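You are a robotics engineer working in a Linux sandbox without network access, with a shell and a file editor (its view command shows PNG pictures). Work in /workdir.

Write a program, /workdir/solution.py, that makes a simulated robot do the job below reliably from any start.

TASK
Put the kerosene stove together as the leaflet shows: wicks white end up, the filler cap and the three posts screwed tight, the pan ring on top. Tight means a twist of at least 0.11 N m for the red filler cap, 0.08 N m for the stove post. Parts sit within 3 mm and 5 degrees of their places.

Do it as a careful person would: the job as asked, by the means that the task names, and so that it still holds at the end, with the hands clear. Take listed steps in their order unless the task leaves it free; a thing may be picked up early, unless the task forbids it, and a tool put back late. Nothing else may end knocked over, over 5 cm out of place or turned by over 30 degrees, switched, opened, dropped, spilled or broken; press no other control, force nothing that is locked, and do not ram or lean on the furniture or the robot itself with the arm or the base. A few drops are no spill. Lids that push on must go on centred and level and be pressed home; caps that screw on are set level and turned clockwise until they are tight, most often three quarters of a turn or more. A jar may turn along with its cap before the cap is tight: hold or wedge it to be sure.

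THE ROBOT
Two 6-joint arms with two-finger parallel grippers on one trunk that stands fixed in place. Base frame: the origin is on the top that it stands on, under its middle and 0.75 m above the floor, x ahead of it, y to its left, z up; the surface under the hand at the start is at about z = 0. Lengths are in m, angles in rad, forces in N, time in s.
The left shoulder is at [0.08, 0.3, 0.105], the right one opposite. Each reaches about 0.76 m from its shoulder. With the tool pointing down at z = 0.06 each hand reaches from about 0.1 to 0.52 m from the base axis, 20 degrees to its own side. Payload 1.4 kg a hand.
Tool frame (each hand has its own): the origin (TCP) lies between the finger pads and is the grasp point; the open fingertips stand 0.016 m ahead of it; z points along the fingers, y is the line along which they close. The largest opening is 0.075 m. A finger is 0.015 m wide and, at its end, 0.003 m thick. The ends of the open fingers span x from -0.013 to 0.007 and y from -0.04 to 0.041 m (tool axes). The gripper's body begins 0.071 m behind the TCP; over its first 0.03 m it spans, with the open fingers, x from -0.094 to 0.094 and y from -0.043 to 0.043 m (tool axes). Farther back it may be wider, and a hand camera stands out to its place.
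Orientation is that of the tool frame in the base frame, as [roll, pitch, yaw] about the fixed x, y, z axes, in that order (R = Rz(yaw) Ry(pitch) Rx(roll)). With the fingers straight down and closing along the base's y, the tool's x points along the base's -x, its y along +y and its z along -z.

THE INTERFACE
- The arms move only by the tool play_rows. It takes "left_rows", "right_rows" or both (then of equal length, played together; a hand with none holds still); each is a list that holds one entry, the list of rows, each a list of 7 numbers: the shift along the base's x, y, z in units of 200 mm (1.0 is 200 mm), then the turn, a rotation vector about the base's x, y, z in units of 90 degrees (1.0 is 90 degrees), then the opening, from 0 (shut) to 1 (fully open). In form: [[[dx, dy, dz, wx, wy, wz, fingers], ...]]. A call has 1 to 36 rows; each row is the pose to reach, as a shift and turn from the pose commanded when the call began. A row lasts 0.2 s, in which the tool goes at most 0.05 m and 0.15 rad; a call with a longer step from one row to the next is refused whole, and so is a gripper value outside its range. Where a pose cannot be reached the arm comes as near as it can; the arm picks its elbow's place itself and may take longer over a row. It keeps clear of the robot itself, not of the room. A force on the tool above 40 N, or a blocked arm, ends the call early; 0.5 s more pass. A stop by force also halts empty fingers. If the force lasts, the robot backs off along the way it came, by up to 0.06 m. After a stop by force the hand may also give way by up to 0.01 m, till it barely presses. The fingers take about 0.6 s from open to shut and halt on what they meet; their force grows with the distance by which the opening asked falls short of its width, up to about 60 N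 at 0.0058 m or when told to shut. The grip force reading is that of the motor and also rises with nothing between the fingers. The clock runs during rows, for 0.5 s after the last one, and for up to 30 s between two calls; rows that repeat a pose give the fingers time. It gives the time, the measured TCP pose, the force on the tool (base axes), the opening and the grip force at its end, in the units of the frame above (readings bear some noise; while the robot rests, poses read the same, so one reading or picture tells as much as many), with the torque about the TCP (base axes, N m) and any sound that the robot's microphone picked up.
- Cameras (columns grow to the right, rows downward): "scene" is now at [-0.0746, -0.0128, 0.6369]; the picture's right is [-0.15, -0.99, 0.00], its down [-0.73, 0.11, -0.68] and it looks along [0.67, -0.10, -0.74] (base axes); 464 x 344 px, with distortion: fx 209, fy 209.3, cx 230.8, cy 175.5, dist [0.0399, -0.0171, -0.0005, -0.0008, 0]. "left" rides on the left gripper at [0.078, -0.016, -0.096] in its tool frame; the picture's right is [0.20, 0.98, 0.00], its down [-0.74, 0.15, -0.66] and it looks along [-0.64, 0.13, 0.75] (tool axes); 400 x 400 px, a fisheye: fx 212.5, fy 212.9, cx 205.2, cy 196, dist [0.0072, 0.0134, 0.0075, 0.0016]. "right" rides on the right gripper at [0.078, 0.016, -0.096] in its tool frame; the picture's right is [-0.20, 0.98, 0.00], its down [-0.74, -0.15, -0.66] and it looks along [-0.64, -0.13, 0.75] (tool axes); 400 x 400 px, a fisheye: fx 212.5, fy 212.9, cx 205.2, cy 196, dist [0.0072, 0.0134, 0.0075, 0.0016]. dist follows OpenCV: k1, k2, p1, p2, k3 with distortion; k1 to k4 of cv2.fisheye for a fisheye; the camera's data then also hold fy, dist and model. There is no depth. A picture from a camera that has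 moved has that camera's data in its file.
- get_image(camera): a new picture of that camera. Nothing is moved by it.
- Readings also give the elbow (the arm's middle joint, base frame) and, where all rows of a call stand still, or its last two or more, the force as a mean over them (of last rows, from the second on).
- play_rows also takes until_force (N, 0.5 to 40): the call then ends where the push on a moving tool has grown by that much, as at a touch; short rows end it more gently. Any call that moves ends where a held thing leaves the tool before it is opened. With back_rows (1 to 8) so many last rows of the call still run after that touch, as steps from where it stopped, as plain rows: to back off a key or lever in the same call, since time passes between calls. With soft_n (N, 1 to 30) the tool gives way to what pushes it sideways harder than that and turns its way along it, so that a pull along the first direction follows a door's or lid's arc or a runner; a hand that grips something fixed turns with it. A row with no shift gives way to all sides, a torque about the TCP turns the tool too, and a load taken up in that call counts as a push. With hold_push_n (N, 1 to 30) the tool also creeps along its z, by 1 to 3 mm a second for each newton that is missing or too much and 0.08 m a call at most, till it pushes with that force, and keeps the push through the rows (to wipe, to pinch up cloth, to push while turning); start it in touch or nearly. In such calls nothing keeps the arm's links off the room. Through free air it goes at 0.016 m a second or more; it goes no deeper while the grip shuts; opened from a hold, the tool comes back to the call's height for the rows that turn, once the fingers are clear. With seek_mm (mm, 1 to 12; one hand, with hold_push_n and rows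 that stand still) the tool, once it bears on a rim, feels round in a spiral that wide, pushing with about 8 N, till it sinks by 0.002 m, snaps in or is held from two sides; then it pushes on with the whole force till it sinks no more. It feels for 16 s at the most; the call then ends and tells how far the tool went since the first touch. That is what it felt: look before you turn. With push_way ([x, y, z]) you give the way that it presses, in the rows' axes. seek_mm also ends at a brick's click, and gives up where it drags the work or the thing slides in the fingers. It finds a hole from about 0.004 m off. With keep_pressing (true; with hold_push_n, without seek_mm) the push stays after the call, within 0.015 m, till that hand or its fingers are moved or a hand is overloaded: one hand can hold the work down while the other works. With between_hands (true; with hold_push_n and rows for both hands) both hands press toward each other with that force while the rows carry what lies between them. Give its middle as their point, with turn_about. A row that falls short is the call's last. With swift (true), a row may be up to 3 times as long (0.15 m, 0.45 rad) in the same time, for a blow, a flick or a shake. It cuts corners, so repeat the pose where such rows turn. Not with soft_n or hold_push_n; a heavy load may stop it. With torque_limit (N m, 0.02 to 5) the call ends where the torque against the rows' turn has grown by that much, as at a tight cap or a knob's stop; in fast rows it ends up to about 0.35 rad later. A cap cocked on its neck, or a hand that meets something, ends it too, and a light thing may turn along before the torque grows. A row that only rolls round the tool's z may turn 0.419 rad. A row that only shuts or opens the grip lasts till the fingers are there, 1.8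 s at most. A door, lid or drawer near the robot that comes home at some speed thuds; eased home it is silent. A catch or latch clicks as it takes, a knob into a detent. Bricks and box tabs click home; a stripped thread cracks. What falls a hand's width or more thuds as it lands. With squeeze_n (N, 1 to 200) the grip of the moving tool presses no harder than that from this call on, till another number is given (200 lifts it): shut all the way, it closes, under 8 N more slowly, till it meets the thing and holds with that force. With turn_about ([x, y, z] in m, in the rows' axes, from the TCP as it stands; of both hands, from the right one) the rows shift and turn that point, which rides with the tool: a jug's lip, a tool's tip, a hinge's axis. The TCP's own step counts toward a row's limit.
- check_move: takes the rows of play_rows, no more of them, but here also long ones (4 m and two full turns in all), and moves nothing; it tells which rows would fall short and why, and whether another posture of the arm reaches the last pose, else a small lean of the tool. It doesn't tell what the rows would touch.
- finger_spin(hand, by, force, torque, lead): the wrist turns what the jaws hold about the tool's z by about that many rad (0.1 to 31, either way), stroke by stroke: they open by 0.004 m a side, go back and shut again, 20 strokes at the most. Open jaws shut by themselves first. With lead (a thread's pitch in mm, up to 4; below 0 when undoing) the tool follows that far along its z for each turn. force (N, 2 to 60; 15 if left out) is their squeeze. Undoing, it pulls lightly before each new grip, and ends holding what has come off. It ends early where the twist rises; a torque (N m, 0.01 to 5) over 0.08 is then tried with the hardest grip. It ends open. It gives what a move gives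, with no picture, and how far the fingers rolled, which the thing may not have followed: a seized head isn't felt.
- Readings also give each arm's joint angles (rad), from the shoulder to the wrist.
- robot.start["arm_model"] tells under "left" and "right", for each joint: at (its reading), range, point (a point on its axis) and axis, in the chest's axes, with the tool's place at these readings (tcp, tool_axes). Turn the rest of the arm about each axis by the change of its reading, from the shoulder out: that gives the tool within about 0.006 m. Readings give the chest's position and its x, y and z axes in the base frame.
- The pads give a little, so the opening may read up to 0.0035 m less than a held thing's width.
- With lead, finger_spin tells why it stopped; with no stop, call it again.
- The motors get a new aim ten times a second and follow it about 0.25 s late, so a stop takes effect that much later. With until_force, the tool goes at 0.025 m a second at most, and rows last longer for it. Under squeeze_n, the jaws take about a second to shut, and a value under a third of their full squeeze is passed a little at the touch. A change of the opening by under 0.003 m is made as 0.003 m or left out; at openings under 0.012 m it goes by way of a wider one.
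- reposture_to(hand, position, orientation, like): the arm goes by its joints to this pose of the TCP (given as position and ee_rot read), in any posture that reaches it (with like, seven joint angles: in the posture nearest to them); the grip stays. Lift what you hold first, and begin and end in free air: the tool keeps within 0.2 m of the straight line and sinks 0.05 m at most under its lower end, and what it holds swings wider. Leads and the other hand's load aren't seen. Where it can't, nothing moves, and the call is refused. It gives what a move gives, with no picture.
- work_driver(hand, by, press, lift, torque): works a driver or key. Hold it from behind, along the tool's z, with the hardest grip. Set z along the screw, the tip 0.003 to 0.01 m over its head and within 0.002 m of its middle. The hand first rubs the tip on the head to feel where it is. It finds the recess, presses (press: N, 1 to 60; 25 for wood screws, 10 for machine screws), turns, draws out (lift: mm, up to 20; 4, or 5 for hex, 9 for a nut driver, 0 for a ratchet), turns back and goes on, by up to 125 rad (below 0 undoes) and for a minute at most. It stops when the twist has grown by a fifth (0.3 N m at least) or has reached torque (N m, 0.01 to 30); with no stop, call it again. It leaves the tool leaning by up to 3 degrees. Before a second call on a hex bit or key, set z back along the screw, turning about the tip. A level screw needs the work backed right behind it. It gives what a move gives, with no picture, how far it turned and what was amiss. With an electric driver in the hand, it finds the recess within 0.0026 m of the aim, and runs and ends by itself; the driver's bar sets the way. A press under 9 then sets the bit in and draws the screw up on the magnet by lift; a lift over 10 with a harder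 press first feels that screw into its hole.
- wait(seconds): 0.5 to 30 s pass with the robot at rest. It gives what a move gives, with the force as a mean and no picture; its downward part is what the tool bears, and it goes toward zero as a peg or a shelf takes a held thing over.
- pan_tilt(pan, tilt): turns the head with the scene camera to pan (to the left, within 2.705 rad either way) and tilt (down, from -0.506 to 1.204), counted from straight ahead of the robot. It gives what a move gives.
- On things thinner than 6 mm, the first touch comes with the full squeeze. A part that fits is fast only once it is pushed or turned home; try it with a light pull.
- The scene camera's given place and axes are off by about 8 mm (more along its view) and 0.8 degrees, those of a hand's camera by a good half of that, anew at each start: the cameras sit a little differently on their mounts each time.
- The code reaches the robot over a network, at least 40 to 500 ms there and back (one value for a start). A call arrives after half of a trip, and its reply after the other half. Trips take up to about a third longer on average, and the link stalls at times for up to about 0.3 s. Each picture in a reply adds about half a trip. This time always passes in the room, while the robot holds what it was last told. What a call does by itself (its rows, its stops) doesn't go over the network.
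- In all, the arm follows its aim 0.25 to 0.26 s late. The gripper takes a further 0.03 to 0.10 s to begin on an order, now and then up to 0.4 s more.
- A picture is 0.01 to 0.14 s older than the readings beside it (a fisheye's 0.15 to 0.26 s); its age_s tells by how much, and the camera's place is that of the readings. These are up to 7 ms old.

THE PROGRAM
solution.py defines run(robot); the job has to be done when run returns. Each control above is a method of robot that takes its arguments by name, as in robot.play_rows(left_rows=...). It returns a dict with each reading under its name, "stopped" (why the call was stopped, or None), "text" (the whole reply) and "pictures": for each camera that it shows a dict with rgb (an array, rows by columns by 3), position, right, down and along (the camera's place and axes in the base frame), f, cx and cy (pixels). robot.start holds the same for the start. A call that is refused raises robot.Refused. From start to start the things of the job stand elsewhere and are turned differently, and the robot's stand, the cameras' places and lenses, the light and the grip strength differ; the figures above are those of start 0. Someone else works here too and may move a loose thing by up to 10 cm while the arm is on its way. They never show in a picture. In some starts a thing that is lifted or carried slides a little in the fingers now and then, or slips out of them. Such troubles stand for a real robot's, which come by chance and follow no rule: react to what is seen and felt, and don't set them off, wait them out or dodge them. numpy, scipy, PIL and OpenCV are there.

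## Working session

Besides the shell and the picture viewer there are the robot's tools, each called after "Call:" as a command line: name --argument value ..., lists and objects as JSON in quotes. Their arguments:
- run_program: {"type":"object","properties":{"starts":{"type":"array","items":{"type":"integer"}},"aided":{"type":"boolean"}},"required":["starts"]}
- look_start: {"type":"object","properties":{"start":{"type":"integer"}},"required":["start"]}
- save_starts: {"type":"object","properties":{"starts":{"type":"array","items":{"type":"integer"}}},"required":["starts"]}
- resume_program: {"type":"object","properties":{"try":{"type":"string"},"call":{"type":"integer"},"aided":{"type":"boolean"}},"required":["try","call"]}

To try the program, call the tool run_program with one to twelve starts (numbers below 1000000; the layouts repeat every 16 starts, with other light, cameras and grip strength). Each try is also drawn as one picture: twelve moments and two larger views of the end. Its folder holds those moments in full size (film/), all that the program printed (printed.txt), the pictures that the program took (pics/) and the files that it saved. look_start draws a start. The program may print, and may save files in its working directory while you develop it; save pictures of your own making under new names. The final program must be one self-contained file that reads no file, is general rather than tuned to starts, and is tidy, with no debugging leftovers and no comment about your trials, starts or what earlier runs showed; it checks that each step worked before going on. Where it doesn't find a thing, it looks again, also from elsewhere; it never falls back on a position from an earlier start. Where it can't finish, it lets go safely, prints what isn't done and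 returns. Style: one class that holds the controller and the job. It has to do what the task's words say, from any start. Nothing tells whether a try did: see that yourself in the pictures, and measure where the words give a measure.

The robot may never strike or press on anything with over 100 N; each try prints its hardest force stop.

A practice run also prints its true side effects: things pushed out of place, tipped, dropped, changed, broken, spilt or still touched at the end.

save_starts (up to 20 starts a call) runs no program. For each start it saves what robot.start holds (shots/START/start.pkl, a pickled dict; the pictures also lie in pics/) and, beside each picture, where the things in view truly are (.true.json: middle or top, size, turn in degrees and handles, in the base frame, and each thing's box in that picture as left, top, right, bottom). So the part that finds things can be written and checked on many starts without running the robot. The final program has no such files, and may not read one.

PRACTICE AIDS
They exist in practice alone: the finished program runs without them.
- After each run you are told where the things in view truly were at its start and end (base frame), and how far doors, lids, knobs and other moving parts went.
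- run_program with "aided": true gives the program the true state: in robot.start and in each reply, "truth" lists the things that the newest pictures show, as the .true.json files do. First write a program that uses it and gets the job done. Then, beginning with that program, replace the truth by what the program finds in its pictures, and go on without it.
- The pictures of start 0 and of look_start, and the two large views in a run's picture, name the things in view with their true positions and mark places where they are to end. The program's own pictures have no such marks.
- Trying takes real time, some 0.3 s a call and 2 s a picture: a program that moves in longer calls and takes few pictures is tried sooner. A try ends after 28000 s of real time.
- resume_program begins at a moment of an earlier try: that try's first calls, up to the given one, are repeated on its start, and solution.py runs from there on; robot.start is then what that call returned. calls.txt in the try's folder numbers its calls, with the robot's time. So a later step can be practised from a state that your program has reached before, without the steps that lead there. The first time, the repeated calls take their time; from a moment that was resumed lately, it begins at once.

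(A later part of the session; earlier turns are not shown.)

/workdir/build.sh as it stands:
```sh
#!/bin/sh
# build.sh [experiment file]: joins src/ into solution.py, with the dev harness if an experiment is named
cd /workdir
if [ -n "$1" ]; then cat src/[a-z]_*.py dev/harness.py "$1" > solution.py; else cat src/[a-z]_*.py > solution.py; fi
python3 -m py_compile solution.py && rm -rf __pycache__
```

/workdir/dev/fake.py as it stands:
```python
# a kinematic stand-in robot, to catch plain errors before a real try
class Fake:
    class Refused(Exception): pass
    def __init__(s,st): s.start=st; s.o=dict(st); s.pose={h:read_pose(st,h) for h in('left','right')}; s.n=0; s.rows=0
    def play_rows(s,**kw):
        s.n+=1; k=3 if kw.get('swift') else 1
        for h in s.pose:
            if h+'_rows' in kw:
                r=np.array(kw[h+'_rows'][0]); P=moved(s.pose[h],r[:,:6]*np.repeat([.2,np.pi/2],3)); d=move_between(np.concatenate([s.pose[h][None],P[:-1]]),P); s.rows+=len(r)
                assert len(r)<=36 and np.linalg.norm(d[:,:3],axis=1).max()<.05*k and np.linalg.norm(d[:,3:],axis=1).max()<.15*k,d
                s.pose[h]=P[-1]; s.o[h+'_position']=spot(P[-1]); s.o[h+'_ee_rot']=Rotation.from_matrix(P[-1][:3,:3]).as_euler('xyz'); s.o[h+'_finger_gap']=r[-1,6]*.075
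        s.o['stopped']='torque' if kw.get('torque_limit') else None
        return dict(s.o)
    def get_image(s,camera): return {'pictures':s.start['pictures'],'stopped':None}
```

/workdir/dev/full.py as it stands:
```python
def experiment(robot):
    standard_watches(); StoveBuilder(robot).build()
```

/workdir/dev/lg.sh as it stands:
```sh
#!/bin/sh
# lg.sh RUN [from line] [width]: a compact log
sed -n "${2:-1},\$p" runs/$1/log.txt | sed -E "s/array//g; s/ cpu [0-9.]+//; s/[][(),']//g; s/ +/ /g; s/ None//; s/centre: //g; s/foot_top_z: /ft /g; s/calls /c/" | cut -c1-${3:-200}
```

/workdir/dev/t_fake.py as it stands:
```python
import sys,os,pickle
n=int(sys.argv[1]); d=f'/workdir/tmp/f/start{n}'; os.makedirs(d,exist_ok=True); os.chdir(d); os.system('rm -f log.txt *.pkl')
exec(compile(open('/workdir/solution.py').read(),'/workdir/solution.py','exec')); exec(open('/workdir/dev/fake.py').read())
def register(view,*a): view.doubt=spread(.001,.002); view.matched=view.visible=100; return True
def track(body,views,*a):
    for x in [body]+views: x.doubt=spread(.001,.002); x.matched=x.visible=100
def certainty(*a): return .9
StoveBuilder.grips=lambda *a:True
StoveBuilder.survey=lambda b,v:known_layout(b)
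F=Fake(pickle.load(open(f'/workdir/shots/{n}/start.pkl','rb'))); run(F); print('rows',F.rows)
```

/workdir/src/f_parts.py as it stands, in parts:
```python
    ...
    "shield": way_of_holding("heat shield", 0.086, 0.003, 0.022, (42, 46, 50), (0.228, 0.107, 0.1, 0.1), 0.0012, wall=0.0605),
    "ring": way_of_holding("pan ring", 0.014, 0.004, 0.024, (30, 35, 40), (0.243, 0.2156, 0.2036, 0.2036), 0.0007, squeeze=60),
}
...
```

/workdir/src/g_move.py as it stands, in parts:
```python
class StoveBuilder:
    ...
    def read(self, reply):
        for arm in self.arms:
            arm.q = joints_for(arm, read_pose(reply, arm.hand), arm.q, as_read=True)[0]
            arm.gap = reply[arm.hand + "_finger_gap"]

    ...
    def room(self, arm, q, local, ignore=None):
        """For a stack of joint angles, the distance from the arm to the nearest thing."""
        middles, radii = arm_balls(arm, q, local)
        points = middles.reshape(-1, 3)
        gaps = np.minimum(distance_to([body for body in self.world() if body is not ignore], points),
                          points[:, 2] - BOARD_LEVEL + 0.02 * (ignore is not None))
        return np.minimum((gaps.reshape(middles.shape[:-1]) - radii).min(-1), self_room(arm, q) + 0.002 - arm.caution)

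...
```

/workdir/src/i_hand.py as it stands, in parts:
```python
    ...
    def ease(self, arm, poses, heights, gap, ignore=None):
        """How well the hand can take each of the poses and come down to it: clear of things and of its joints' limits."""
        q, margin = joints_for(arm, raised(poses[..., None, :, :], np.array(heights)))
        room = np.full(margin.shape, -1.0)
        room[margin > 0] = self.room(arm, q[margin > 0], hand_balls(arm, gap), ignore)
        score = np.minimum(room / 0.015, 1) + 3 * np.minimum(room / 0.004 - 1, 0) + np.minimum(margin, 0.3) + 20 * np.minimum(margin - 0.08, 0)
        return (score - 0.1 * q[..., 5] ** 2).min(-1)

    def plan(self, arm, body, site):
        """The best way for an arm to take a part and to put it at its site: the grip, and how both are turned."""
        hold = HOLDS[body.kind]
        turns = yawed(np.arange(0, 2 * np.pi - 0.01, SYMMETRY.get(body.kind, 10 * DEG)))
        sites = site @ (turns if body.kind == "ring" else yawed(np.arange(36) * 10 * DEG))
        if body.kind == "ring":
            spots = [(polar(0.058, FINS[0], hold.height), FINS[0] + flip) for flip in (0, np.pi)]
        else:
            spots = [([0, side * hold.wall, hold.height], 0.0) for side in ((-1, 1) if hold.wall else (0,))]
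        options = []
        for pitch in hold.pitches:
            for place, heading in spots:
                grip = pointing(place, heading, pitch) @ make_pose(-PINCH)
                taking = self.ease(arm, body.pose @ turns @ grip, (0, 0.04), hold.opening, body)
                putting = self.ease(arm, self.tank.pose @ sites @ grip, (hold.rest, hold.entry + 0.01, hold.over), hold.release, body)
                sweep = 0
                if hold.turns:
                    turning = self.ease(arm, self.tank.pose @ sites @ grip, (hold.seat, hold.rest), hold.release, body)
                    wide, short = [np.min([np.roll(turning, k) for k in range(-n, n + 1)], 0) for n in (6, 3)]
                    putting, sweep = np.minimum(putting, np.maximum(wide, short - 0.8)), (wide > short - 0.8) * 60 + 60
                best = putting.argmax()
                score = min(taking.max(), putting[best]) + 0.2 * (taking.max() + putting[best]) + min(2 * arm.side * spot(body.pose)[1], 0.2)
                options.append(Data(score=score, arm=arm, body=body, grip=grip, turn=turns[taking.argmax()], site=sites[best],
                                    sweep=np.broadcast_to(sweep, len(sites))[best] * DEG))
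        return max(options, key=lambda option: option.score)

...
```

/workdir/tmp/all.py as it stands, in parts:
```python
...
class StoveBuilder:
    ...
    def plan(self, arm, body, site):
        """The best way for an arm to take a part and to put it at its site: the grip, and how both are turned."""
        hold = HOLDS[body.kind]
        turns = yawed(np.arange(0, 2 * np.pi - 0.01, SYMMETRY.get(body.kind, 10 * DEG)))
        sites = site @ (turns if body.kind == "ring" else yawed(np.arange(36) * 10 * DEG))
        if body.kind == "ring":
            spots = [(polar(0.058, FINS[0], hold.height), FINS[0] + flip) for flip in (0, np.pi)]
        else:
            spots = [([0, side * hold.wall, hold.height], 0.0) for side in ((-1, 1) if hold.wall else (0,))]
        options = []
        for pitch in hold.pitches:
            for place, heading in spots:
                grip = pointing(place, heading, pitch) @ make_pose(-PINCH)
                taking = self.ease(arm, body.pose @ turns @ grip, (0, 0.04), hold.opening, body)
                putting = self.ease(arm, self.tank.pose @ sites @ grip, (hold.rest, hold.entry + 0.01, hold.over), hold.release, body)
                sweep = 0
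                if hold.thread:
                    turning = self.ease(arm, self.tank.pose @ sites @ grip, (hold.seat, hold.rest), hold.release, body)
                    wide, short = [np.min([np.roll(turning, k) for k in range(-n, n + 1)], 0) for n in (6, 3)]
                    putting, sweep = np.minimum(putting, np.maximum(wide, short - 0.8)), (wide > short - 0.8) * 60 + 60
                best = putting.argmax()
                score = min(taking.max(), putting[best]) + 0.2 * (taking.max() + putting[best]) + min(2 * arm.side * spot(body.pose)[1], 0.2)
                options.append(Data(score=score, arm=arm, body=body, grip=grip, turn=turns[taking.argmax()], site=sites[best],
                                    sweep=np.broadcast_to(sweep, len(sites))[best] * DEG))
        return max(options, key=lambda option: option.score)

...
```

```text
    with open('log.txt', 'a') as f: print('[%d]' % Spy.count, *a, file=f)
                                    ~~~~~^^^^^^^^^^^^^^^^^^^^^^^^^^^^^^^^
  File "/workdir/solution.py", line 1356, in <lambda>
    G['print'] = lambda *a, **k: (say('PRINT', *a), __import__('builtins').print(*a, **k))
                                  ~~~^^^^^^^^^^^^^
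  File "/workdir/solution.py", line 1286, in say
    with open('log.txt', 'a') as f: print('[%d]' % Spy.count, *a, file=f)
                                    ~~~~~^^^^^^^^^^^^^^^^^^^^^^^^^^^^^^^^
  File "/workdir/solution.py", line 1356, in <lambda>
    G['print'] = lambda *a, **k: (say('PRINT', *a), __import__('builtins').print(*a, **k))
                                  ~~~^^^^^^^^^^^^^
  File "/workdir/solution.py", line 1286, in say
    with open('log.txt', 'a') as f: print('[%d]' % Spy.count, *a, file=f)
                                    ~~~~~^^^^^^^^^^^^^^^^^^^^^^^^^^^^^^^^
  File "/workdir/solution.py", line 1356, in <lambda>
    G['print'] = lambda *a, **k: (say('PRINT', *a), __import__('builtins').print(*a, **k))
                                  ~~~^^^^^^^^^^^^^
  File "/workdir/solution.py", line 1286, in say
    with open('log.txt', 'a') as f: print('[%d]' % Spy.count, *a, file=f)
                                    ~~~~~^^^^^^^^^^^^^^^^^^^^^^^^^^^^^^^^
  File "/workdir/solution.py", line 1356, in <lambda>
    G['print'] = lambda *a, **k: (say('PRINT', *a), __import__('builtins').print(*a, **k))
                                  ~~~^^^^^^^^^^^^^
  File "/workdir/solution.py", line 1286, in say
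    with open('log.txt', 'a') as f: print('[%d]' % Spy.count, *a, file=f)
                                    ~~~~~^^^^^^^^^^^^^^^^^^^^^^^^^^^^^^^^
  File "/workdir/solution.py", line 1356, in <lambda>
    G['print'] = lambda *a, **k: (say('PRINT', *a), __import__('builtins').print(*a, **k))
                                  ~~~^^^^^^^^^^^^^
  File "/workdir/solution.py", line 1286, in say
    with open('log.txt', 'a') as f: print('[%d]' % Spy.count, *a, file=f)
                                    ~~~~~^^^^^^^^^^^^^^^^^^^^^^^^^^^^^^^^
  File "/workdir/solution.py", line 1356, in <lambda>
    G['print'] = lambda *a, **k: (say('PRINT', *a), __import__('builtins').print(*a, **k))
                                  ~~~^^^^^^^^^^^^^
  File "/workdir/solution.py", line 1286, in say
    with open('log.txt', 'a') as f: print('[%d]' % Spy.count, *a, file=f)
                                    ~~~~~^^^^^^^^^^^^^^^^^^^^^^^^^^^^^^^^
  File "/workdir/solution.py", line 1356, in <lambda>
    G['print'] = lambda *a, **k: (say('PRINT', *a), __import__('builtins').print(*a, **k))
                                  ~~~^^^^^^^^^^^^^
  File "/workdir/solution.py", line 1286, in say
    with open('log.txt', 'a') as f: print('[%d]' % Spy.count, *a, file=f)
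                                    ~~~~~^^^^^^^^^^^^^^^^^^^^^^^^^^^^^^^^
  File "/workdir/solution.py", line 1356, in <lambda>
    G['print'] = lambda *a, **k: (say('PRINT', *a), __import__('builtins').print(*a, **k))
                                  ~~~^^^^^^^^^^^^^
  File "/workdir/solution.py", line 1286, in say
    with open('log.txt', 'a') as f: print('[%d]' % Spy.count, *a, file=f)
                                    ~~~~~^^^^^^^^^^^^^^^^^^^^^^^^^^^^^^^^
  File "/workdir/solution.py", line 1356, in <lambda>
    G['print'] = lambda *a, **k: (say('PRINT', *a), __import__('builtins').print(*a, **k))
                                  ~~~^^^^^^^^^^^^^
  File "/workdir/solution.py", line 1286, in say
    with open('log.txt', 'a') as f: print('[%d]' % Spy.count, *a, file=f)
                                    ~~~~~^^^^^^^^^^^^^^^^^^^^^^^^^^^^^^^^
  File "/workdir/solution.py", line 1356, in <lambda>
    G['print'] = lambda *a, **k: (say('PRINT', *a), __import__('builtins').print(*a, **k))
                                  ~~~^^^^^^^^^^^^^
  File "/workdir/solution.py", line 1286, in say
    with open('log.txt', 'a') as f: print('[%d]' % Spy.count, *a, file=f)
                                    ~~~~~^^^^^^^^^^^^^^^^^^^^^^^^^^^^^^^^
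  File "/workdir/solution.py", line 1356, in <lambda>
    G['print'] = lambda *a, **k: (say('PRINT', *a), __import__('builtins').print(*a, **k))
                                  ~~~^^^^^^^^^^^^^
  File "/workdir/solution.py", line 1286, in say
    with open('log.txt', 'a') as f: print('[%d]' % Spy.count, *a, file=f)
                                    ~~~~~^^^^^^^^^^^^^^^^^^^^^^^^^^^^^^^^
  File "/workdir/solution.py", line 1356, in <lambda>
    G['print'] = lambda *a, **k: (say('PRINT', *a), __import__('builtins').print(*a, **k))
                                  ~~~^^^^^^^^^^^^^
  File "/workdir/solution.py", line 1286, in say
    with open('log.txt', 'a') as f: print('[%d]' % Spy.count, *a, file=f)
                                    ~~~~~^^^^^^^^^^^^^^^^^^^^^^^^^^^^^^^^
  File "/workdir/solution.py", line 1356, in <lambda>
    G['print'] = lambda *a, **k: (say('PRINT', *a), __import__('builtins').print(*a, **k))
                                  ~~~^^^^^^^^^^^^^
  File "/workdir/solution.py", line 1286, in say
    with open('log.txt', 'a') as f: print('[%d]' % Spy.count, *a, file=f)
                                    ~~~~~^^^^^^^^^^^^^^^^^^^^^^^^^^^^^^^^
  File "/workdir/solution.py", line 1356, in <lambda>
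    G['print'] = lambda *a, **k: (say('PRINT', *a), __import__('builtins').print(*a, **k))
                                  ~~~^^^^^^^^^^^^^
  File "/workdir/solution.py", line 1286, in say
    with open('log.txt', 'a') as f: print('[%d]' % Spy.count, *a, file=f)
                                    ~~~~~^^^^^^^^^^^^^^^^^^^^^^^^^^^^^^^^
  File "/workdir/solution.py", line 1356, in <lambda>
    G['print'] = lambda *a, **k: (say('PRINT', *a), __import__('builtins').print(*a, **k))
                                  ~~~^^^^^^^^^^^^^
  File "/workdir/solution.py", line 1286, in say
    with open('log.txt', 'a') as f: print('[%d]' % Spy.count, *a, file=f)
                                    ~~~~~^^^^^^^^^^^^^^^^^^^^^^^^^^^^^^^^
  File "/workdir/solution.py", line 1356, in <lambda>
    G['print'] = lambda *a, **k: (say('PRINT', *a), __import__('builtins').print(*a, **k))
                                  ~~~^^^^^^^^^^^^^
  File "/workdir/solution.py", line 1286, in say
    with open('log.txt', 'a') as f: print('[%d]' % Spy.count, *a, file=f)
                                    ~~~~~^^^^^^^^^^^^^^^^^^^^^^^^^^^^^^^^
  File "/workdir/solution.py", line 1356, in <lambda>
    G['print'] = lambda *a, **k: (say('PRINT', *a), __import__('builtins').print(*a, **k))
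                                  ~~~^^^^^^^^^^^^^
  File "/workdir/solution.py", line 1286, in say
    with open('log.txt', 'a') as f: print('[%d]' % Spy.count, *a, file=f)
                                    ~~~~~^^^^^^^^^^^^^^^^^^^^^^^^^^^^^^^^
  File "/workdir/solution.py", line 1356, in <lambda>
    G['print'] = lambda *a, **k: (say('PRINT', *a), __import__('builtins').print(*a, **k))
                                  ~~~^^^^^^^^^^^^^
  File "/workdir/solution.py", line 1286, in say
    with open('log.txt', 'a') as f: print('[%d]' % Spy.count, *a, file=f)
                                    ~~~~~^^^^^^^^^^^^^^^^^^^^^^^^^^^^^^^^
  File "/workdir/solution.py", line 1356, in <lambda>
    G['print'] = lambda *a, **k: (say('PRINT', *a), __import__('builtins').print(*a, **k))
                                  ~~~^^^^^^^^^^^^^
  File "/workdir/solution.py", line 1286, in say
    with open('log.txt', 'a') as f: print('[%d]' % Spy.count, *a, file=f)
                                    ~~~~~^^^^^^^^^^^^^^^^^^^^^^^^^^^^^^^^
  File "/workdir/solution.py", line 1356, in <lambda>
    G['print'] = lambda *a, **k: (say('PRINT', *a), __import__('builtins').print(*a, **k))
                                  ~~~^^^^^^^^^^^^^
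  File "/workdir/solution.py", line 1286, in say
    with open('log.txt', 'a') as f: print('[%d]' % Spy.count, *a, file=f)
                                    ~~~~~^^^^^^^^^^^^^^^^^^^^^^^^^^^^^^^^
  File "/workdir/solution.py", line 1356, in <lambda>
    G['print'] = lambda *a, **k: (say('PRINT', *a), __import__('builtins').print(*a, **k))
                                  ~~~^^^^^^^^^^^^^
  File "/workdir/solution.py", line 1286, in say
    with open('log.txt', 'a') as f: print('[%d]' % Spy.count, *a, file=f)
                                    ~~~~~^^^^^^^^^^^^^^^^^^^^^^^^^^^^^^^^
  File "/workdir/solution.py", line 1356, in <lambda>
    G['print'] = lambda *a, **k: (say('PRINT', *a), __import__('builtins').print(*a, **k))
                                  ~~~^^^^^^^^^^^^^
  File "/workdir/solution.py", line 1286, in say
    with open('log.txt', 'a') as f: print('[%d]' % Spy.count, *a, file=f)
                                    ~~~~~^^^^^^^^^^^^^^^^^^^^^^^^^^^^^^^^
  File "/workdir/solution.py", line 1356, in <lambda>
    G['print'] = lambda *a, **k: (say('PRINT', *a), __import__('builtins').print(*a, **k))
                                  ~~~^^^^^^^^^^^^^
  File "/workdir/solution.py", line 1286, in say
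    with open('log.txt', 'a') as f: print('[%d]' % Spy.count, *a, file=f)
                                    ~~~~~^^^^^^^^^^^^^^^^^^^^^^^^^^^^^^^^
  File "/workdir/solution.py", line 1356, in <lambda>
    G['print'] = lambda *a, **k: (say('PRINT', *a), __import__('builtins').print(*a, **k))
                                  ~~~^^^^^^^^^^^^^
  File "/workdir/solution.py", line 1286, in say
    with open('log.txt', 'a') as f: print('[%d]' % Spy.count, *a, file=f)
                                    ~~~~~^^^^^^^^^^^^^^^^^^^^^^^^^^^^^^^^
  File "/workdir/solution.py", line 1356, in <lambda>
    G['print'] = lambda *a, **k: (say('PRINT', *a), __import__('builtins').print(*a, **k))
                                  ~~~^^^^^^^^^^^^^
  File "/workdir/solution.py", line 1286, in say
    with open('log.txt', 'a') as f: print('[%d]' % Spy.count, *a, file=f)
                                    ~~~~~^^^^^^^^^^^^^^^^^^^^^^^^^^^^^^^^
< truncated lines 230-47779 >
...^^^^^^^^^^^^^^
  File "/workdir/solution.py", line 1356, in <lambda>
    G['print'] = lambda *a, **k: (say('PRINT', *a), __import__('builtins').print(*a, **k))
                                  ~~~^^^^^^^^^^^^^
  File "/workdir/solution.py", line 1286, in say
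    with open('log.txt', 'a') as f: print('[%d]' % Spy.count, *a, file=f)
                                    ~~~~~^^^^^^^^^^^^^^^^^^^^^^^^^^^^^^^^
  File "/workdir/solution.py", line 1356, in <lambda>
    G['print'] = lambda *a, **k: (say('PRINT', *a), __import__('builtins').print(*a, **k))
                                  ~~~^^^^^^^^^^^^^
  File "/workdir/solution.py", line 1286, in say
    with open('log.txt', 'a') as f: print('[%d]' % Spy.count, *a, file=f)
                                    ~~~~~^^^^^^^^^^^^^^^^^^^^^^^^^^^^^^^^
  File "/workdir/solution.py", line 1356, in <lambda>
    G['print'] = lambda *a, **k: (say('PRINT', *a), __import__('builtins').print(*a, **k))
                                  ~~~^^^^^^^^^^^^^
  File "/workdir/solution.py", line 1286, in say
    with open('log.txt', 'a') as f: print('[%d]' % Spy.count, *a, file=f)
                                    ~~~~~^^^^^^^^^^^^^^^^^^^^^^^^^^^^^^^^
  File "/workdir/solution.py", line 1356, in <lambda>
    G['print'] = lambda *a, **k: (say('PRINT', *a), __import__('builtins').print(*a, **k))
                                  ~~~^^^^^^^^^^^^^
  File "/workdir/solution.py", line 1286, in say
    with open('log.txt', 'a') as f: print('[%d]' % Spy.count, *a, file=f)
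                                    ~~~~~^^^^^^^^^^^^^^^^^^^^^^^^^^^^^^^^
  File "/workdir/solution.py", line 1356, in <lambda>
    G['print'] = lambda *a, **k: (say('PRINT', *a), __import__('builtins').print(*a, **k))
                                  ~~~^^^^^^^^^^^^^
  File "/workdir/solution.py", line 1286, in say
    with open('log.txt', 'a') as f: print('[%d]' % Spy.count, *a, file=f)
                                    ~~~~~^^^^^^^^^^^^^^^^^^^^^^^^^^^^^^^^
  File "/workdir/solution.py", line 1356, in <lambda>
    G['print'] = lambda *a, **k: (say('PRINT', *a), __import__('builtins').print(*a, **k))
                                  ~~~^^^^^^^^^^^^^
  File "/workdir/solution.py", line 1286, in say
    with open('log.txt', 'a') as f: print('[%d]' % Spy.count, *a, file=f)
                                    ~~~~~^^^^^^^^^^^^^^^^^^^^^^^^^^^^^^^^
  File "/workdir/solution.py", line 1356, in <lambda>
    G['print'] = lambda *a, **k: (say('PRINT', *a), __import__('builtins').print(*a, **k))
                                  ~~~^^^^^^^^^^^^^
  File "/workdir/solution.py", line 1286, in say
    with open('log.txt', 'a') as f: print('[%d]' % Spy.count, *a, file=f)
                                    ~~~~~^^^^^^^^^^^^^^^^^^^^^^^^^^^^^^^^
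  File "/workdir/solution.py", line 1356, in <lambda>
    G['print'] = lambda *a, **k: (say('PRINT', *a), __import__('builtins').print(*a, **k))
                                  ~~~^^^^^^^^^^^^^
  File "/workdir/solution.py", line 1286, in say
    with open('log.txt', 'a') as f: print('[%d]' % Spy.count, *a, file=f)
                                    ~~~~~^^^^^^^^^^^^^^^^^^^^^^^^^^^^^^^^
  File "/workdir/solution.py", line 1356, in <lambda>
    G['print'] = lambda *a, **k: (say('PRINT', *a), __import__('builtins').print(*a, **k))
                                  ~~~^^^^^^^^^^^^^
  File "/workdir/solution.py", line 1286, in say
    with open('log.txt', 'a') as f: print('[%d]' % Spy.count, *a, file=f)
                                    ~~~~~^^^^^^^^^^^^^^^^^^^^^^^^^^^^^^^^
  File "/workdir/solution.py", line 1356, in <lambda>
    G['print'] = lambda *a, **k: (say('PRINT', *a), __import__('builtins').print(*a, **k))
                                  ~~~^^^^^^^^^^^^^
  File "/workdir/solution.py", line 1286, in say
    with open('log.txt', 'a') as f: print('[%d]' % Spy.count, *a, file=f)
                                    ~~~~~^^^^^^^^^^^^^^^^^^^^^^^^^^^^^^^^
  File "/workdir/solution.py", line 1356, in <lambda>
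    G['print'] = lambda *a, **k: (say('PRINT', *a), __import__('builtins').print(*a, **k))
                                  ~~~^^^^^^^^^^^^^
  File "/workdir/solution.py", line 1286, in say
    with open('log.txt', 'a') as f: print('[%d]' % Spy.count, *a, file=f)
                                    ~~~~~^^^^^^^^^^^^^^^^^^^^^^^^^^^^^^^^
  File "/workdir/solution.py", line 1356, in <lambda>
    G['print'] = lambda *a, **k: (say('PRINT', *a), __import__('builtins').print(*a, **k))
                                  ~~~^^^^^^^^^^^^^
  File "/workdir/solution.py", line 1286, in say
    with open('log.txt', 'a') as f: print('[%d]' % Spy.count, *a, file=f)
                                    ~~~~~^^^^^^^^^^^^^^^^^^^^^^^^^^^^^^^^
  File "/workdir/solution.py", line 1356, in <lambda>
    G['print'] = lambda *a, **k: (say('PRINT', *a), __import__('builtins').print(*a, **k))
                                  ~~~^^^^^^^^^^^^^
  File "/workdir/solution.py", line 1286, in say
    with open('log.txt', 'a') as f: print('[%d]' % Spy.count, *a, file=f)
                                    ~~~~~^^^^^^^^^^^^^^^^^^^^^^^^^^^^^^^^
  File "/workdir/solution.py", line 1356, in <lambda>
    G['print'] = lambda *a, **k: (say('PRINT', *a), __import__('builtins').print(*a, **k))
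                                  ~~~^^^^^^^^^^^^^
  File "/workdir/solution.py", line 1286, in say
    with open('log.txt', 'a') as f: print('[%d]' % Spy.count, *a, file=f)
                                    ~~~~~^^^^^^^^^^^^^^^^^^^^^^^^^^^^^^^^
  File "/workdir/solution.py", line 1356, in <lambda>
    G['print'] = lambda *a, **k: (say('PRINT', *a), __import__('builtins').print(*a, **k))
                                  ~~~^^^^^^^^^^^^^
  File "/workdir/solution.py", line 1286, in say
    with open('log.txt', 'a') as f: print('[%d]' % Spy.count, *a, file=f)
                                    ~~~~~^^^^^^^^^^^^^^^^^^^^^^^^^^^^^^^^
  File "/workdir/solution.py", line 1356, in <lambda>
    G['print'] = lambda *a, **k: (say('PRINT', *a), __import__('builtins').print(*a, **k))
                                  ~~~^^^^^^^^^^^^^
  File "/workdir/solution.py", line 1286, in say
    with open('log.txt', 'a') as f: print('[%d]' % Spy.count, *a, file=f)
                                    ~~~~~^^^^^^^^^^^^^^^^^^^^^^^^^^^^^^^^
  File "/workdir/solution.py", line 1356, in <lambda>
    G['print'] = lambda *a, **k: (say('PRINT', *a), __import__('builtins').print(*a, **k))
                                  ~~~^^^^^^^^^^^^^
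  File "/workdir/solution.py", line 1286, in say
    with open('log.txt', 'a') as f: print('[%d]' % Spy.count, *a, file=f)
                                    ~~~~~^^^^^^^^^^^^^^^^^^^^^^^^^^^^^^^^
  File "/workdir/solution.py", line 1356, in <lambda>
    G['print'] = lambda *a, **k: (say('PRINT', *a), __import__('builtins').print(*a, **k))
                                  ~~~^^^^^^^^^^^^^
  File "/workdir/solution.py", line 1286, in say
    with open('log.txt', 'a') as f: print('[%d]' % Spy.count, *a, file=f)
                                    ~~~~~^^^^^^^^^^^^^^^^^^^^^^^^^^^^^^^^
  File "/workdir/solution.py", line 1356, in <lambda>
    G['print'] = lambda *a, **k: (say('PRINT', *a), __import__('builtins').print(*a, **k))
                                  ~~~^^^^^^^^^^^^^
  File "/workdir/solution.py", line 1286, in say
    with open('log.txt', 'a') as f: print('[%d]' % Spy.count, *a, file=f)
                                    ~~~~~^^^^^^^^^^^^^^^^^^^^^^^^^^^^^^^^
  File "/workdir/solution.py", line 1356, in <lambda>
    G['print'] = lambda *a, **k: (say('PRINT', *a), __import__('builtins').print(*a, **k))
                                  ~~~^^^^^^^^^^^^^
  File "/workdir/solution.py", line 1286, in say
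    with open('log.txt', 'a') as f: print('[%d]' % Spy.count, *a, file=f)
                                    ~~~~~^^^^^^^^^^^^^^^^^^^^^^^^^^^^^^^^
  File "/workdir/solution.py", line 1356, in <lambda>
    G['print'] = lambda *a, **k: (say('PRINT', *a), __import__('builtins').print(*a, **k))
                                  ~~~^^^^^^^^^^^^^
  File "/workdir/solution.py", line 1286, in say
    with open('log.txt', 'a') as f: print('[%d]' % Spy.count, *a, file=f)
                                    ~~~~~^^^^^^^^^^^^^^^^^^^^^^^^^^^^^^^^
  File "/workdir/solution.py", line 1356, in <lambda>
    G['print'] = lambda *a, **k: (say('PRINT', *a), __import__('builtins').print(*a, **k))
                                  ~~~^^^^^^^^^^^^^
  File "/workdir/solution.py", line 1286, in say
    with open('log.txt', 'a') as f: print('[%d]' % Spy.count, *a, file=f)
                                    ~~~~~^^^^^^^^^^^^^^^^^^^^^^^^^^^^^^^^
  File "/workdir/solution.py", line 1356, in <lambda>
    G['print'] = lambda *a, **k: (say('PRINT', *a), __import__('builtins').print(*a, **k))
                                  ~~~^^^^^^^^^^^^^
  File "/workdir/solution.py", line 1286, in say
    with open('log.txt', 'a') as f: print('[%d]' % Spy.count, *a, file=f)
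                                    ~~~~~^^^^^^^^^^^^^^^^^^^^^^^^^^^^^^^^
  File "/workdir/solution.py", line 1356, in <lambda>
    G['print'] = lambda *a, **k: (say('PRINT', *a), __import__('builtins').print(*a, **k))
                                  ~~~^^^^^^^^^^^^^
  File "/workdir/solution.py", line 1286, in say
    with open('log.txt', 'a') as f: print('[%d]' % Spy.count, *a, file=f)
                                    ~~~~~^^^^^^^^^^^^^^^^^^^^^^^^^^^^^^^^
  File "/workdir/solution.py", line 1356, in <lambda>
    G['print'] = lambda *a, **k: (say('PRINT', *a), __import__('builtins').print(*a, **k))
                                  ~~~^^^^^^^^^^^^^
  File "/workdir/solution.py", line 1286, in say
    with open('log.txt', 'a') as f: print('[%d]' % Spy.count, *a, file=f)
                                    ~~~~~^^^^^^^^^^^^^^^^^^^^^^^^^^^^^^^^
  File "/workdir/solution.py", line 1356, in <lambda>
    G['print'] = lambda *a, **k: (say('PRINT', *a), __import__('builtins').print(*a, **k))
                                  ~~~^^^^^^^^^^^^^
  File "/workdir/solution.py", line 1286, in say
    with open('log.txt', 'a') as f: print('[%d]' % Spy.count, *a, file=f)
                                    ~~~~~^^^^^^^^^^^^^^^^^^^^^^^^^^^^^^^^
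  File "/workdir/solution.py", line 1356, in <lambda>
    G['print'] = lambda *a, **k: (say('PRINT', *a), __import__('builtins').print(*a, **k))
                                  ~~~^^^^^^^^^^^^^
  File "/workdir/solution.py", line 1286, in say
    with open('log.txt', 'a') as f: print('[%d]' % Spy.count, *a, file=f)
                                    ~~~~~^^^^^^^^^^^^^^^^^^^^^^^^^^^^^^^^
  File "/workdir/solution.py", line 1356, in <lambda>
    G['print'] = lambda *a, **k: (say('PRINT', *a), __import__('builtins').print(*a, **k))
                                  ~~~^^^^^^^^^^^^^
  File "/workdir/solution.py", line 1286, in say
    with open('log.txt', 'a') as f: print('[%d]' % Spy.count, *a, file=f)
                                    ~~~~~^^^^^^^^^^^^^^^^^^^^^^^^^^^^^^^^
  File "/workdir/solution.py", line 1356, in <lambda>
    G['print'] = lambda *a, **k: (say('PRINT', *a), __import__('builtins').print(*a, **k))
                                  ~~~^^^^^^^^^^^^^
  File "/workdir/solution.py", line 1286, in say
    with open('log.txt', 'a') as f: print('[%d]' % Spy.count, *a, file=f)
                                    ~~~~~^^^^^^^^^^^^^^^^^^^^^^^^^^^^^^^^
  File "/workdir/solution.py", line 1356, in <lambda>
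    G['print'] = lambda *a, **k: (say('PRINT', *a), __import__('builtins').print(*a, **k))
                                  ~~~^^^^^^^^^^^^^
  File "/workdir/solution.py", line 1286, in say
    with open('log.txt', 'a') as f: print('[%d]' % Spy.count, *a, file=f)
                                    ~~~~~^^^^^^^^^^^^^^^^^^^^^^^^^^^^^^^^
  File "/workdir/solution.py", line 1356, in <lambda>
    G['print'] = lambda *a, **k: (say('PRINT', *a), __import__('builtins').print(*a, **k))
                                  ~~~^^^^^^^^^^^^^
  File "/workdir/solution.py", line 1286, in say
    with open('log.txt', 'a') as f: print('[%d]' % Spy.count, *a, file=f)
                                    ~~~~~^^^^^^^^^^^^^^^^^^^^^^^^^^^^^^^^
  File "/workdir/solution.py", line 1356, in <lambda>
    G['print'] = lambda *a, **k: (say('PRINT', *a), __import__('builtins').print(*a, **k))
                                  ~~~^^^^^^^^^^^^^
  File "/workdir/solution.py", line 1286, in say
    with open('log.txt', 'a') as f: print('[%d]' % Spy.count, *a, file=f)
                                    ~~~~~^^^^^^^^^^^^^^^^^^^^^^^^^^^^^^^^
  File "/workdir/solution.py", line 1356, in <lambda>
    G['print'] = lambda *a, **k: (say('PRINT', *a), __import__('builtins').print(*a, **k))
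                                  ~~~^^^^^^^^^^^^^
  File "/workdir/solution.py", line 1286, in say
    with open('log.txt', 'a') as f: print('[%d]' % Spy.count, *a, file=f)
                                    ~~~~~^^^^^^^^^^^^^^^^^^^^^^^^^^^^^^^^
  File "/workdir/solution.py", line 1356, in <lambda>
    G['print'] = lambda *a, **k: (say('PRINT', *a), __import__('builtins').print(*a, **k))
                                  ~~~^^^^^^^^^^^^^
  File "/workdir/solution.py", line 1286, in say
    with open('log.txt', 'a') as f: print('[%d]' % Spy.count, *a, file=f)
                                    ~~~~~^^^^^^^^^^^^^^^^^^^^^^^^^^^^^^^^
  File "/workdir/solution.py", line 1356, in <lambda>
    G['print'] = lambda *a, **k: (say('PRINT', *a), __import__('builtins').print(*a, **k))
                                  ~~~^^^^^^^^^^^^^
  File "/workdir/solution.py", line 1286, in say
    with open('log.txt', 'a') as f: print('[%d]' % Spy.count, *a, file=f)
                                    ~~~~~^^^^^^^^^^^^^^^^^^^^^^^^^^^^^^^^
  File "/workdir/solution.py", line 1356, in <lambda>
    G['print'] = lambda *a, **k: (say('PRINT', *a), __import__('builtins').print(*a, **k))
                                  ~~~^^^^^^^^^^^^^
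  File "/workdir/solution.py", line 1286, in say
    with open('log.txt', 'a') as f: print('[%d]' % Spy.count, *a, file=f)
                                    ~~~~~^^^^^^^^^^^^^^^^^^^^^^^^^^^^^^^^
  File "/workdir/solution.py", line 1356, in <lambda>
    G['print'] = lambda *a, **k: (say('PRINT', *a), __import__('builtins').print(*a, **k))
                                  ~~~^^^^^^^^^^^^^
  File "/workdir/solution.py", line 1286, in say
    with open('log.txt', 'a') as f: print('[%d]' % Spy.count, *a, file=f)
                                    ~~~~~^^^^^^^^^^^^^^^^^^^^^^^^^^^^^^^^
  File "/workdir/solution.py", line 1356, in <lambda>
    G['print'] = lambda *a, **k: (say('PRINT', *a), __import__('builtins').print(*a, **k))
                                  ~~~^^^^^^^^^^^^^
  File "/workdir/solution.py", line 1286, in say
    with open('log.txt', 'a') as f: print('[%d]' % Spy.count, *a, file=f)
         ~~~~^^^^^^^^^^^^^^^^
RecursionError: maximum recursion depth exceeded
```

```bash
cd /workdir && sed -i "s/as f: print('\[%d\]' % Spy.count/as f: __import__('builtins').print('[%d]' % Spy.count/" dev/harness.py && ./build.sh dev/full.py && for n in 1 11 0 12; do python3 dev/t_fake.py $n 2>&1 | tail -5 | cut -c1-200; done; grep -h "PICK\|PRINT" tmp/f/start0/log.txt | cut -c1-150 | head -20
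```

```text
The stove is assembled.
calls 500 pics 151 real 26 cpu 27 MB 231
rows 4677
 [ 0.      0.      0.      0.      0.      0.    ]
 [ 0.004  -0.002   0.0161 -0.0398 -0.0326  0.005 ]]

calls 324 pics 113 real 20 cpu 20 MB 242
rows 2840
the left hand can't reach its goal; trying again
the left hand can't reach its goal; trying again
Stopped: the heat shield can't be fitted. Not fitted: heat shield, pan ring
calls 511 pics 152 real 30 cpu 31 MB 242
rows 4884
 [ 0.      0.      0.      0.      0.      0.    ]
 [-0.0057  0.0065  0.0013  0.0086  0.0177  0.0256]]

calls 272 pics 102 real 17 cpu 18 MB 242
rows 2095
[26] === PICK cap left score -1.55 pitch 32 az 19 0 sweep 60 [ 45. 185.   0.] t 0.0
[88] === PICK wick left score 1.84 pitch 30 az 9 -60 sweep 0 [-60. 380.  27.] t 0.0
[108] === PICK wick left score 1.81 pitch 30 az -21 -10 sweep 0 [-60. 296.  27.] t 0.0
[128] === PICK wick left score 1.73 pitch 30 az -31 -100 sweep 0 [-60. 254.  27.] t 0.0
[148] === PICK wick left score 1.62 pitch 30 az -31 -100 sweep 0 [-60. 212.  27.] t 0.0
[168] === PICK wick left score 1.72 pitch 30 az -41 -10 sweep 0 [-60. 170.  27.] t 0.0
[189] === PICK wick left score 1.85 pitch 20 az -1 -60 sweep 0 [-60. 338.  27.] t 0.0
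[209] === PICK narrow right score 2.00 pitch 28 az -21 40 sweep 0 [ -65. -245.   -0.] t 0.0
[229] === PICK wide right score 1.54 pitch 45 az -21 50 sweep 0 [ -50. -355.   -0.] t 0.0
[249] === PICK spreader right score 1.74 pitch 34 az -1 40 sweep 0 [ -90. -165.   -0.] t 0.0
[272] === PICK post right score 1.01 pitch 35 az 59 30 sweep 60 [167. -80.   0.] t 0.0
[346] === PICK post left score 1.62 pitch 50 az -61 -50 sweep 120 [167.  80.   0.] t 0.0
[397] === PICK post right score 1.42 pitch 42 az 59 40 sweep 120 [167.  -0.   0.] t 0.0
[447] === PICK shield left score -1.33 pitch 42 az -1 -40 sweep 0 [ 65. 320.   0.] t 0.0
[454] PRINT the left hand can't reach its goal; trying again
[461] PRINT the left hand can't reach its goal; trying again
[468] === PICK shield left score -1.33 pitch 42 az -1 -40 sweep 0 [ 65. 320.   0.] t 0.0
[475] PRINT the left hand can't reach its goal; trying again
[482] PRINT the left hand can't reach its goal; trying again
[489] === PICK shield left score -1.33 pitch 42 az -1 -40 sweep 0 [ 65. 320.   0.] t 0.0
```

```bash
cd /workdir && python3 - <<'E'
p='src/i_hand.py'; s=open(p).read()
a=s.index('        score = np.minimum(room / 0.015'); b=s.index('    def plan(')
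s=s[:a]+'''        room, margin, roll = room.min(-1), margin.min(-1), np.abs(q[..., 5]).max(-1)
        return (np.minimum(room / 0.015, 1) + 2 * np.minimum(room / 0.004 - 1, 0) - 0.1 * roll ** 2
                + np.minimum(margin, 0.3) + 4 * np.minimum(margin - 0.2, 0) + 20 * np.minimum(margin - 0.08, 0))

'''+s[b:]
open(p,'w').write(s)
E
sed -i 's/hold.thread/hold.turns/' dev/t_plan.py; python3 dev/t_plan.py 0 11 | grep -v wick; grep -B12 -A2 AssertionError tmp/f/start1[12]/log.txt | cut -c1-160 | grep -v '\^\^' | head -40
```

```text
layout 0 [0.32, -0.05, 0.064]
  cap      right -1.48 pitch 32 az   30 ->    0 sweep  60 [0.36 0.14] 0.2s
  narrow   right  2.00 pitch 28 az  -20 ->   40 sweep   0 [ 0.26 -0.3 ] 0.2s
  wide     right  1.54 pitch 45 az  -20 ->   50 sweep   0 [ 0.27 -0.4 ] 0.4s
  spreader right  1.74 pitch 34 az    0 ->   40 sweep   0 [ 0.23 -0.22] 0.2s
  post     right  1.01 pitch 35 az   60 ->   40 sweep  60 [ 0.49 -0.13] 1.0s
  post     left   1.59 pitch 50 az  -60 ->  -50 sweep 120 [0.49 0.03] 0.8s
  post     right  1.04 pitch 50 az   60 ->   40 sweep 120 [ 0.49 -0.05] 0.3s
  shield   left  -0.58 pitch 46 az  -20 ->  -60 sweep   0 [0.38 0.27] 0.4s
  ring     right  1.79 pitch 40 az  -60 ->   60 sweep   0 [ 0.44 -0.32] 0.2s
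layout 11 [0.27, 0.0, 0.064]
  cap      left  -1.78 pitch 32 az   20 ->    0 sweep  60 [0.32 0.18] 0.2s
  narrow   right  1.96 pitch 28 az  -10 ->   60 sweep   0 [ 0.2  -0.24] 0.2s
  wide     right  1.53 pitch 39 az  -30 ->   60 sweep   0 [ 0.22 -0.36] 0.4s
  spreader right  1.74 pitch 34 az   20 ->   60 sweep   0 [ 0.18 -0.16] 0.2s
  post     right  0.97 pitch 35 az   60 ->   50 sweep  60 [ 0.44 -0.08] 1.1s
  post     left   0.96 pitch 35 az  -60 ->  -50 sweep  60 [0.44 0.08] 0.6s
  post     right  0.76 pitch 35 az   60 ->   50 sweep  60 [0.44 0.  ] 0.3s
  shield   left  -0.58 pitch 46 az  -10 ->  -60 sweep   0 [0.34 0.32] 0.4s
  ring     right  1.80 pitch 40 az   60 ->   60 sweep   0 [ 0.39 -0.28] 0.2s
tmp/f/start11/log.txt-  File "/workdir/solution.py", line 868, in travel
tmp/f/start11/log.txt-    if not self.follow(arm, paths[best], 1.5):
tmp/f/start11/log.txt-  File "/workdir/solution.py", line 771, in follow
tmp/f/start11/log.txt-    if not self.play(arm, np.vstack([(arm.aim + aims[0]) / 2, aims]), **options):
tmp/f/start11/log.txt-  File "/workdir/solution.py", line 744, in play
tmp/f/start11/log.txt-    reply = self.robot.play_rows(**{arm.hand + "_rows": [rows.tolist()]}, **options)
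tmp/f/start11/log.txt-  File "/workdir/solution.py", line 1292, in call
tmp/f/start11/log.txt-    o = getattr(s.robot, name)(**kw); Spy.count += 1
tmp/f/start11/log.txt-  File "<string>", line 10, in play_rows
tmp/f/start11/log.txt:AssertionError: [[ 0.      0.      0.      0.      0.      0.    ]
tmp/f/start11/log.txt- [ 0.0017 -0.006  -0.0016 -0.0019  0.0002 -0.0031]
tmp/f/start11/log.txt- [ 0.0015 -0.0061 -0.0017 -0.0019  0.0002 -0.0031]
--
tmp/f/start12/log.txt-  File "/workdir/solution.py", line 868, in travel
tmp/f/start12/log.txt-    if not self.follow(arm, paths[best], 1.5):
tmp/f/start12/log.txt-  File "/workdir/solution.py", line 771, in follow
tmp/f/start12/log.txt-    if not self.play(arm, np.vstack([(arm.aim + aims[0]) / 2, aims]), **options):
tmp/f/start12/log.txt-  File "/workdir/solution.py", line 744, in play
tmp/f/start12/log.txt-    reply = self.robot.play_rows(**{arm.hand + "_rows": [rows.tolist()]}, **options)
tmp/f/start12/log.txt-  File "/workdir/solution.py", line 1292, in call
tmp/f/start12/log.txt-    o = getattr(s.robot, name)(**kw); Spy.count += 1
tmp/f/start12/log.txt-  File "<string>", line 10, in play_rows
tmp/f/start12/log.txt:AssertionError: [[ 0.      0.      0.      0.      0.      0.    ]
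tmp/f/start12/log.txt- [-0.006   0.0015  0.0049 -0.0134  0.0049  0.0027]
tmp/f/start12/log.txt- [-0.0061  0.0016  0.0048 -0.0133  0.0049  0.0026]
```

```bash
cd /workdir && dev/lg.sh ../tmp/f/start12 1 160 | sed -n '/PICK ring/,$p' | head -14; python3 dev/t_plan.py 12 | tail -1
```

```text
467 === PICK ring right score -692.29 pitch 40 az 0 0 sweep 0 120. -275. -0. t 0.0
468 travel c1 right -0. -0. -0. t 0.0
470 glide c1 right True 0. -0. -0. -0. 0. -0.
470 settle c0 0. -0. 2. -0. 0. -0.
471 set_fingers c1 right gap 0.0 0.0
472 glide c1 right True 0. -0. -0. -0. 0. -0.
472 picked cert 0.90 120. -275. -0. -0. -0. 120. gap 0.0 
473 travel c1 left -0. 0. 0. t 0.0
474 PRINT the right hand cant reach its goal; trying again
475 glide c1 right True 0. -0. -0. -0. 0. -0.
476 travel c1 left 0. -0. 0. t 0.0
477 travel c1 right -0. -0. -0. t 0.0
479 find_stove c4 333.2 49.3 9. 0. 0. 0.5 reg 100/100 100/100
480 travel c1 left 0. -0. 0. t 0.0
  ring     right  1.69 pitch 40 az   60 ->   60 sweep   0 [ 0.44 -0.23] 0.1s
```

```bash
cd /workdir && sed -i 's/0.024, (30, 35, 40)/0.024, (34, 40, 46, 52)/' src/f_parts.py && ./build.sh dev/full.py && python3 dev/t_fake.py 12 2>&1 | tail -3 | cut -c1-200; grep "PICK ring" tmp/f/start12/log.txt; python3 dev/t_plan.py 0 1 11 | grep ring
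```

```text
The stove is assembled.
calls 499 pics 149 real 26 cpu 27 MB 234
rows 4697
[467] === PICK ring right score 1.17 pitch 46 az 60 60 sweep 0 [ 120. -275.   -0.] t 0.0
  ring     right  1.79 pitch 40 az  -60 ->   60 sweep   0 [ 0.44 -0.32] 0.2s
  ring     right  1.80 pitch 40 az   60 ->   60 sweep   0 [ 0.44 -0.28] 0.2s
  ring     right  1.80 pitch 40 az   60 ->   60 sweep   0 [ 0.39 -0.28] 0.2s
```

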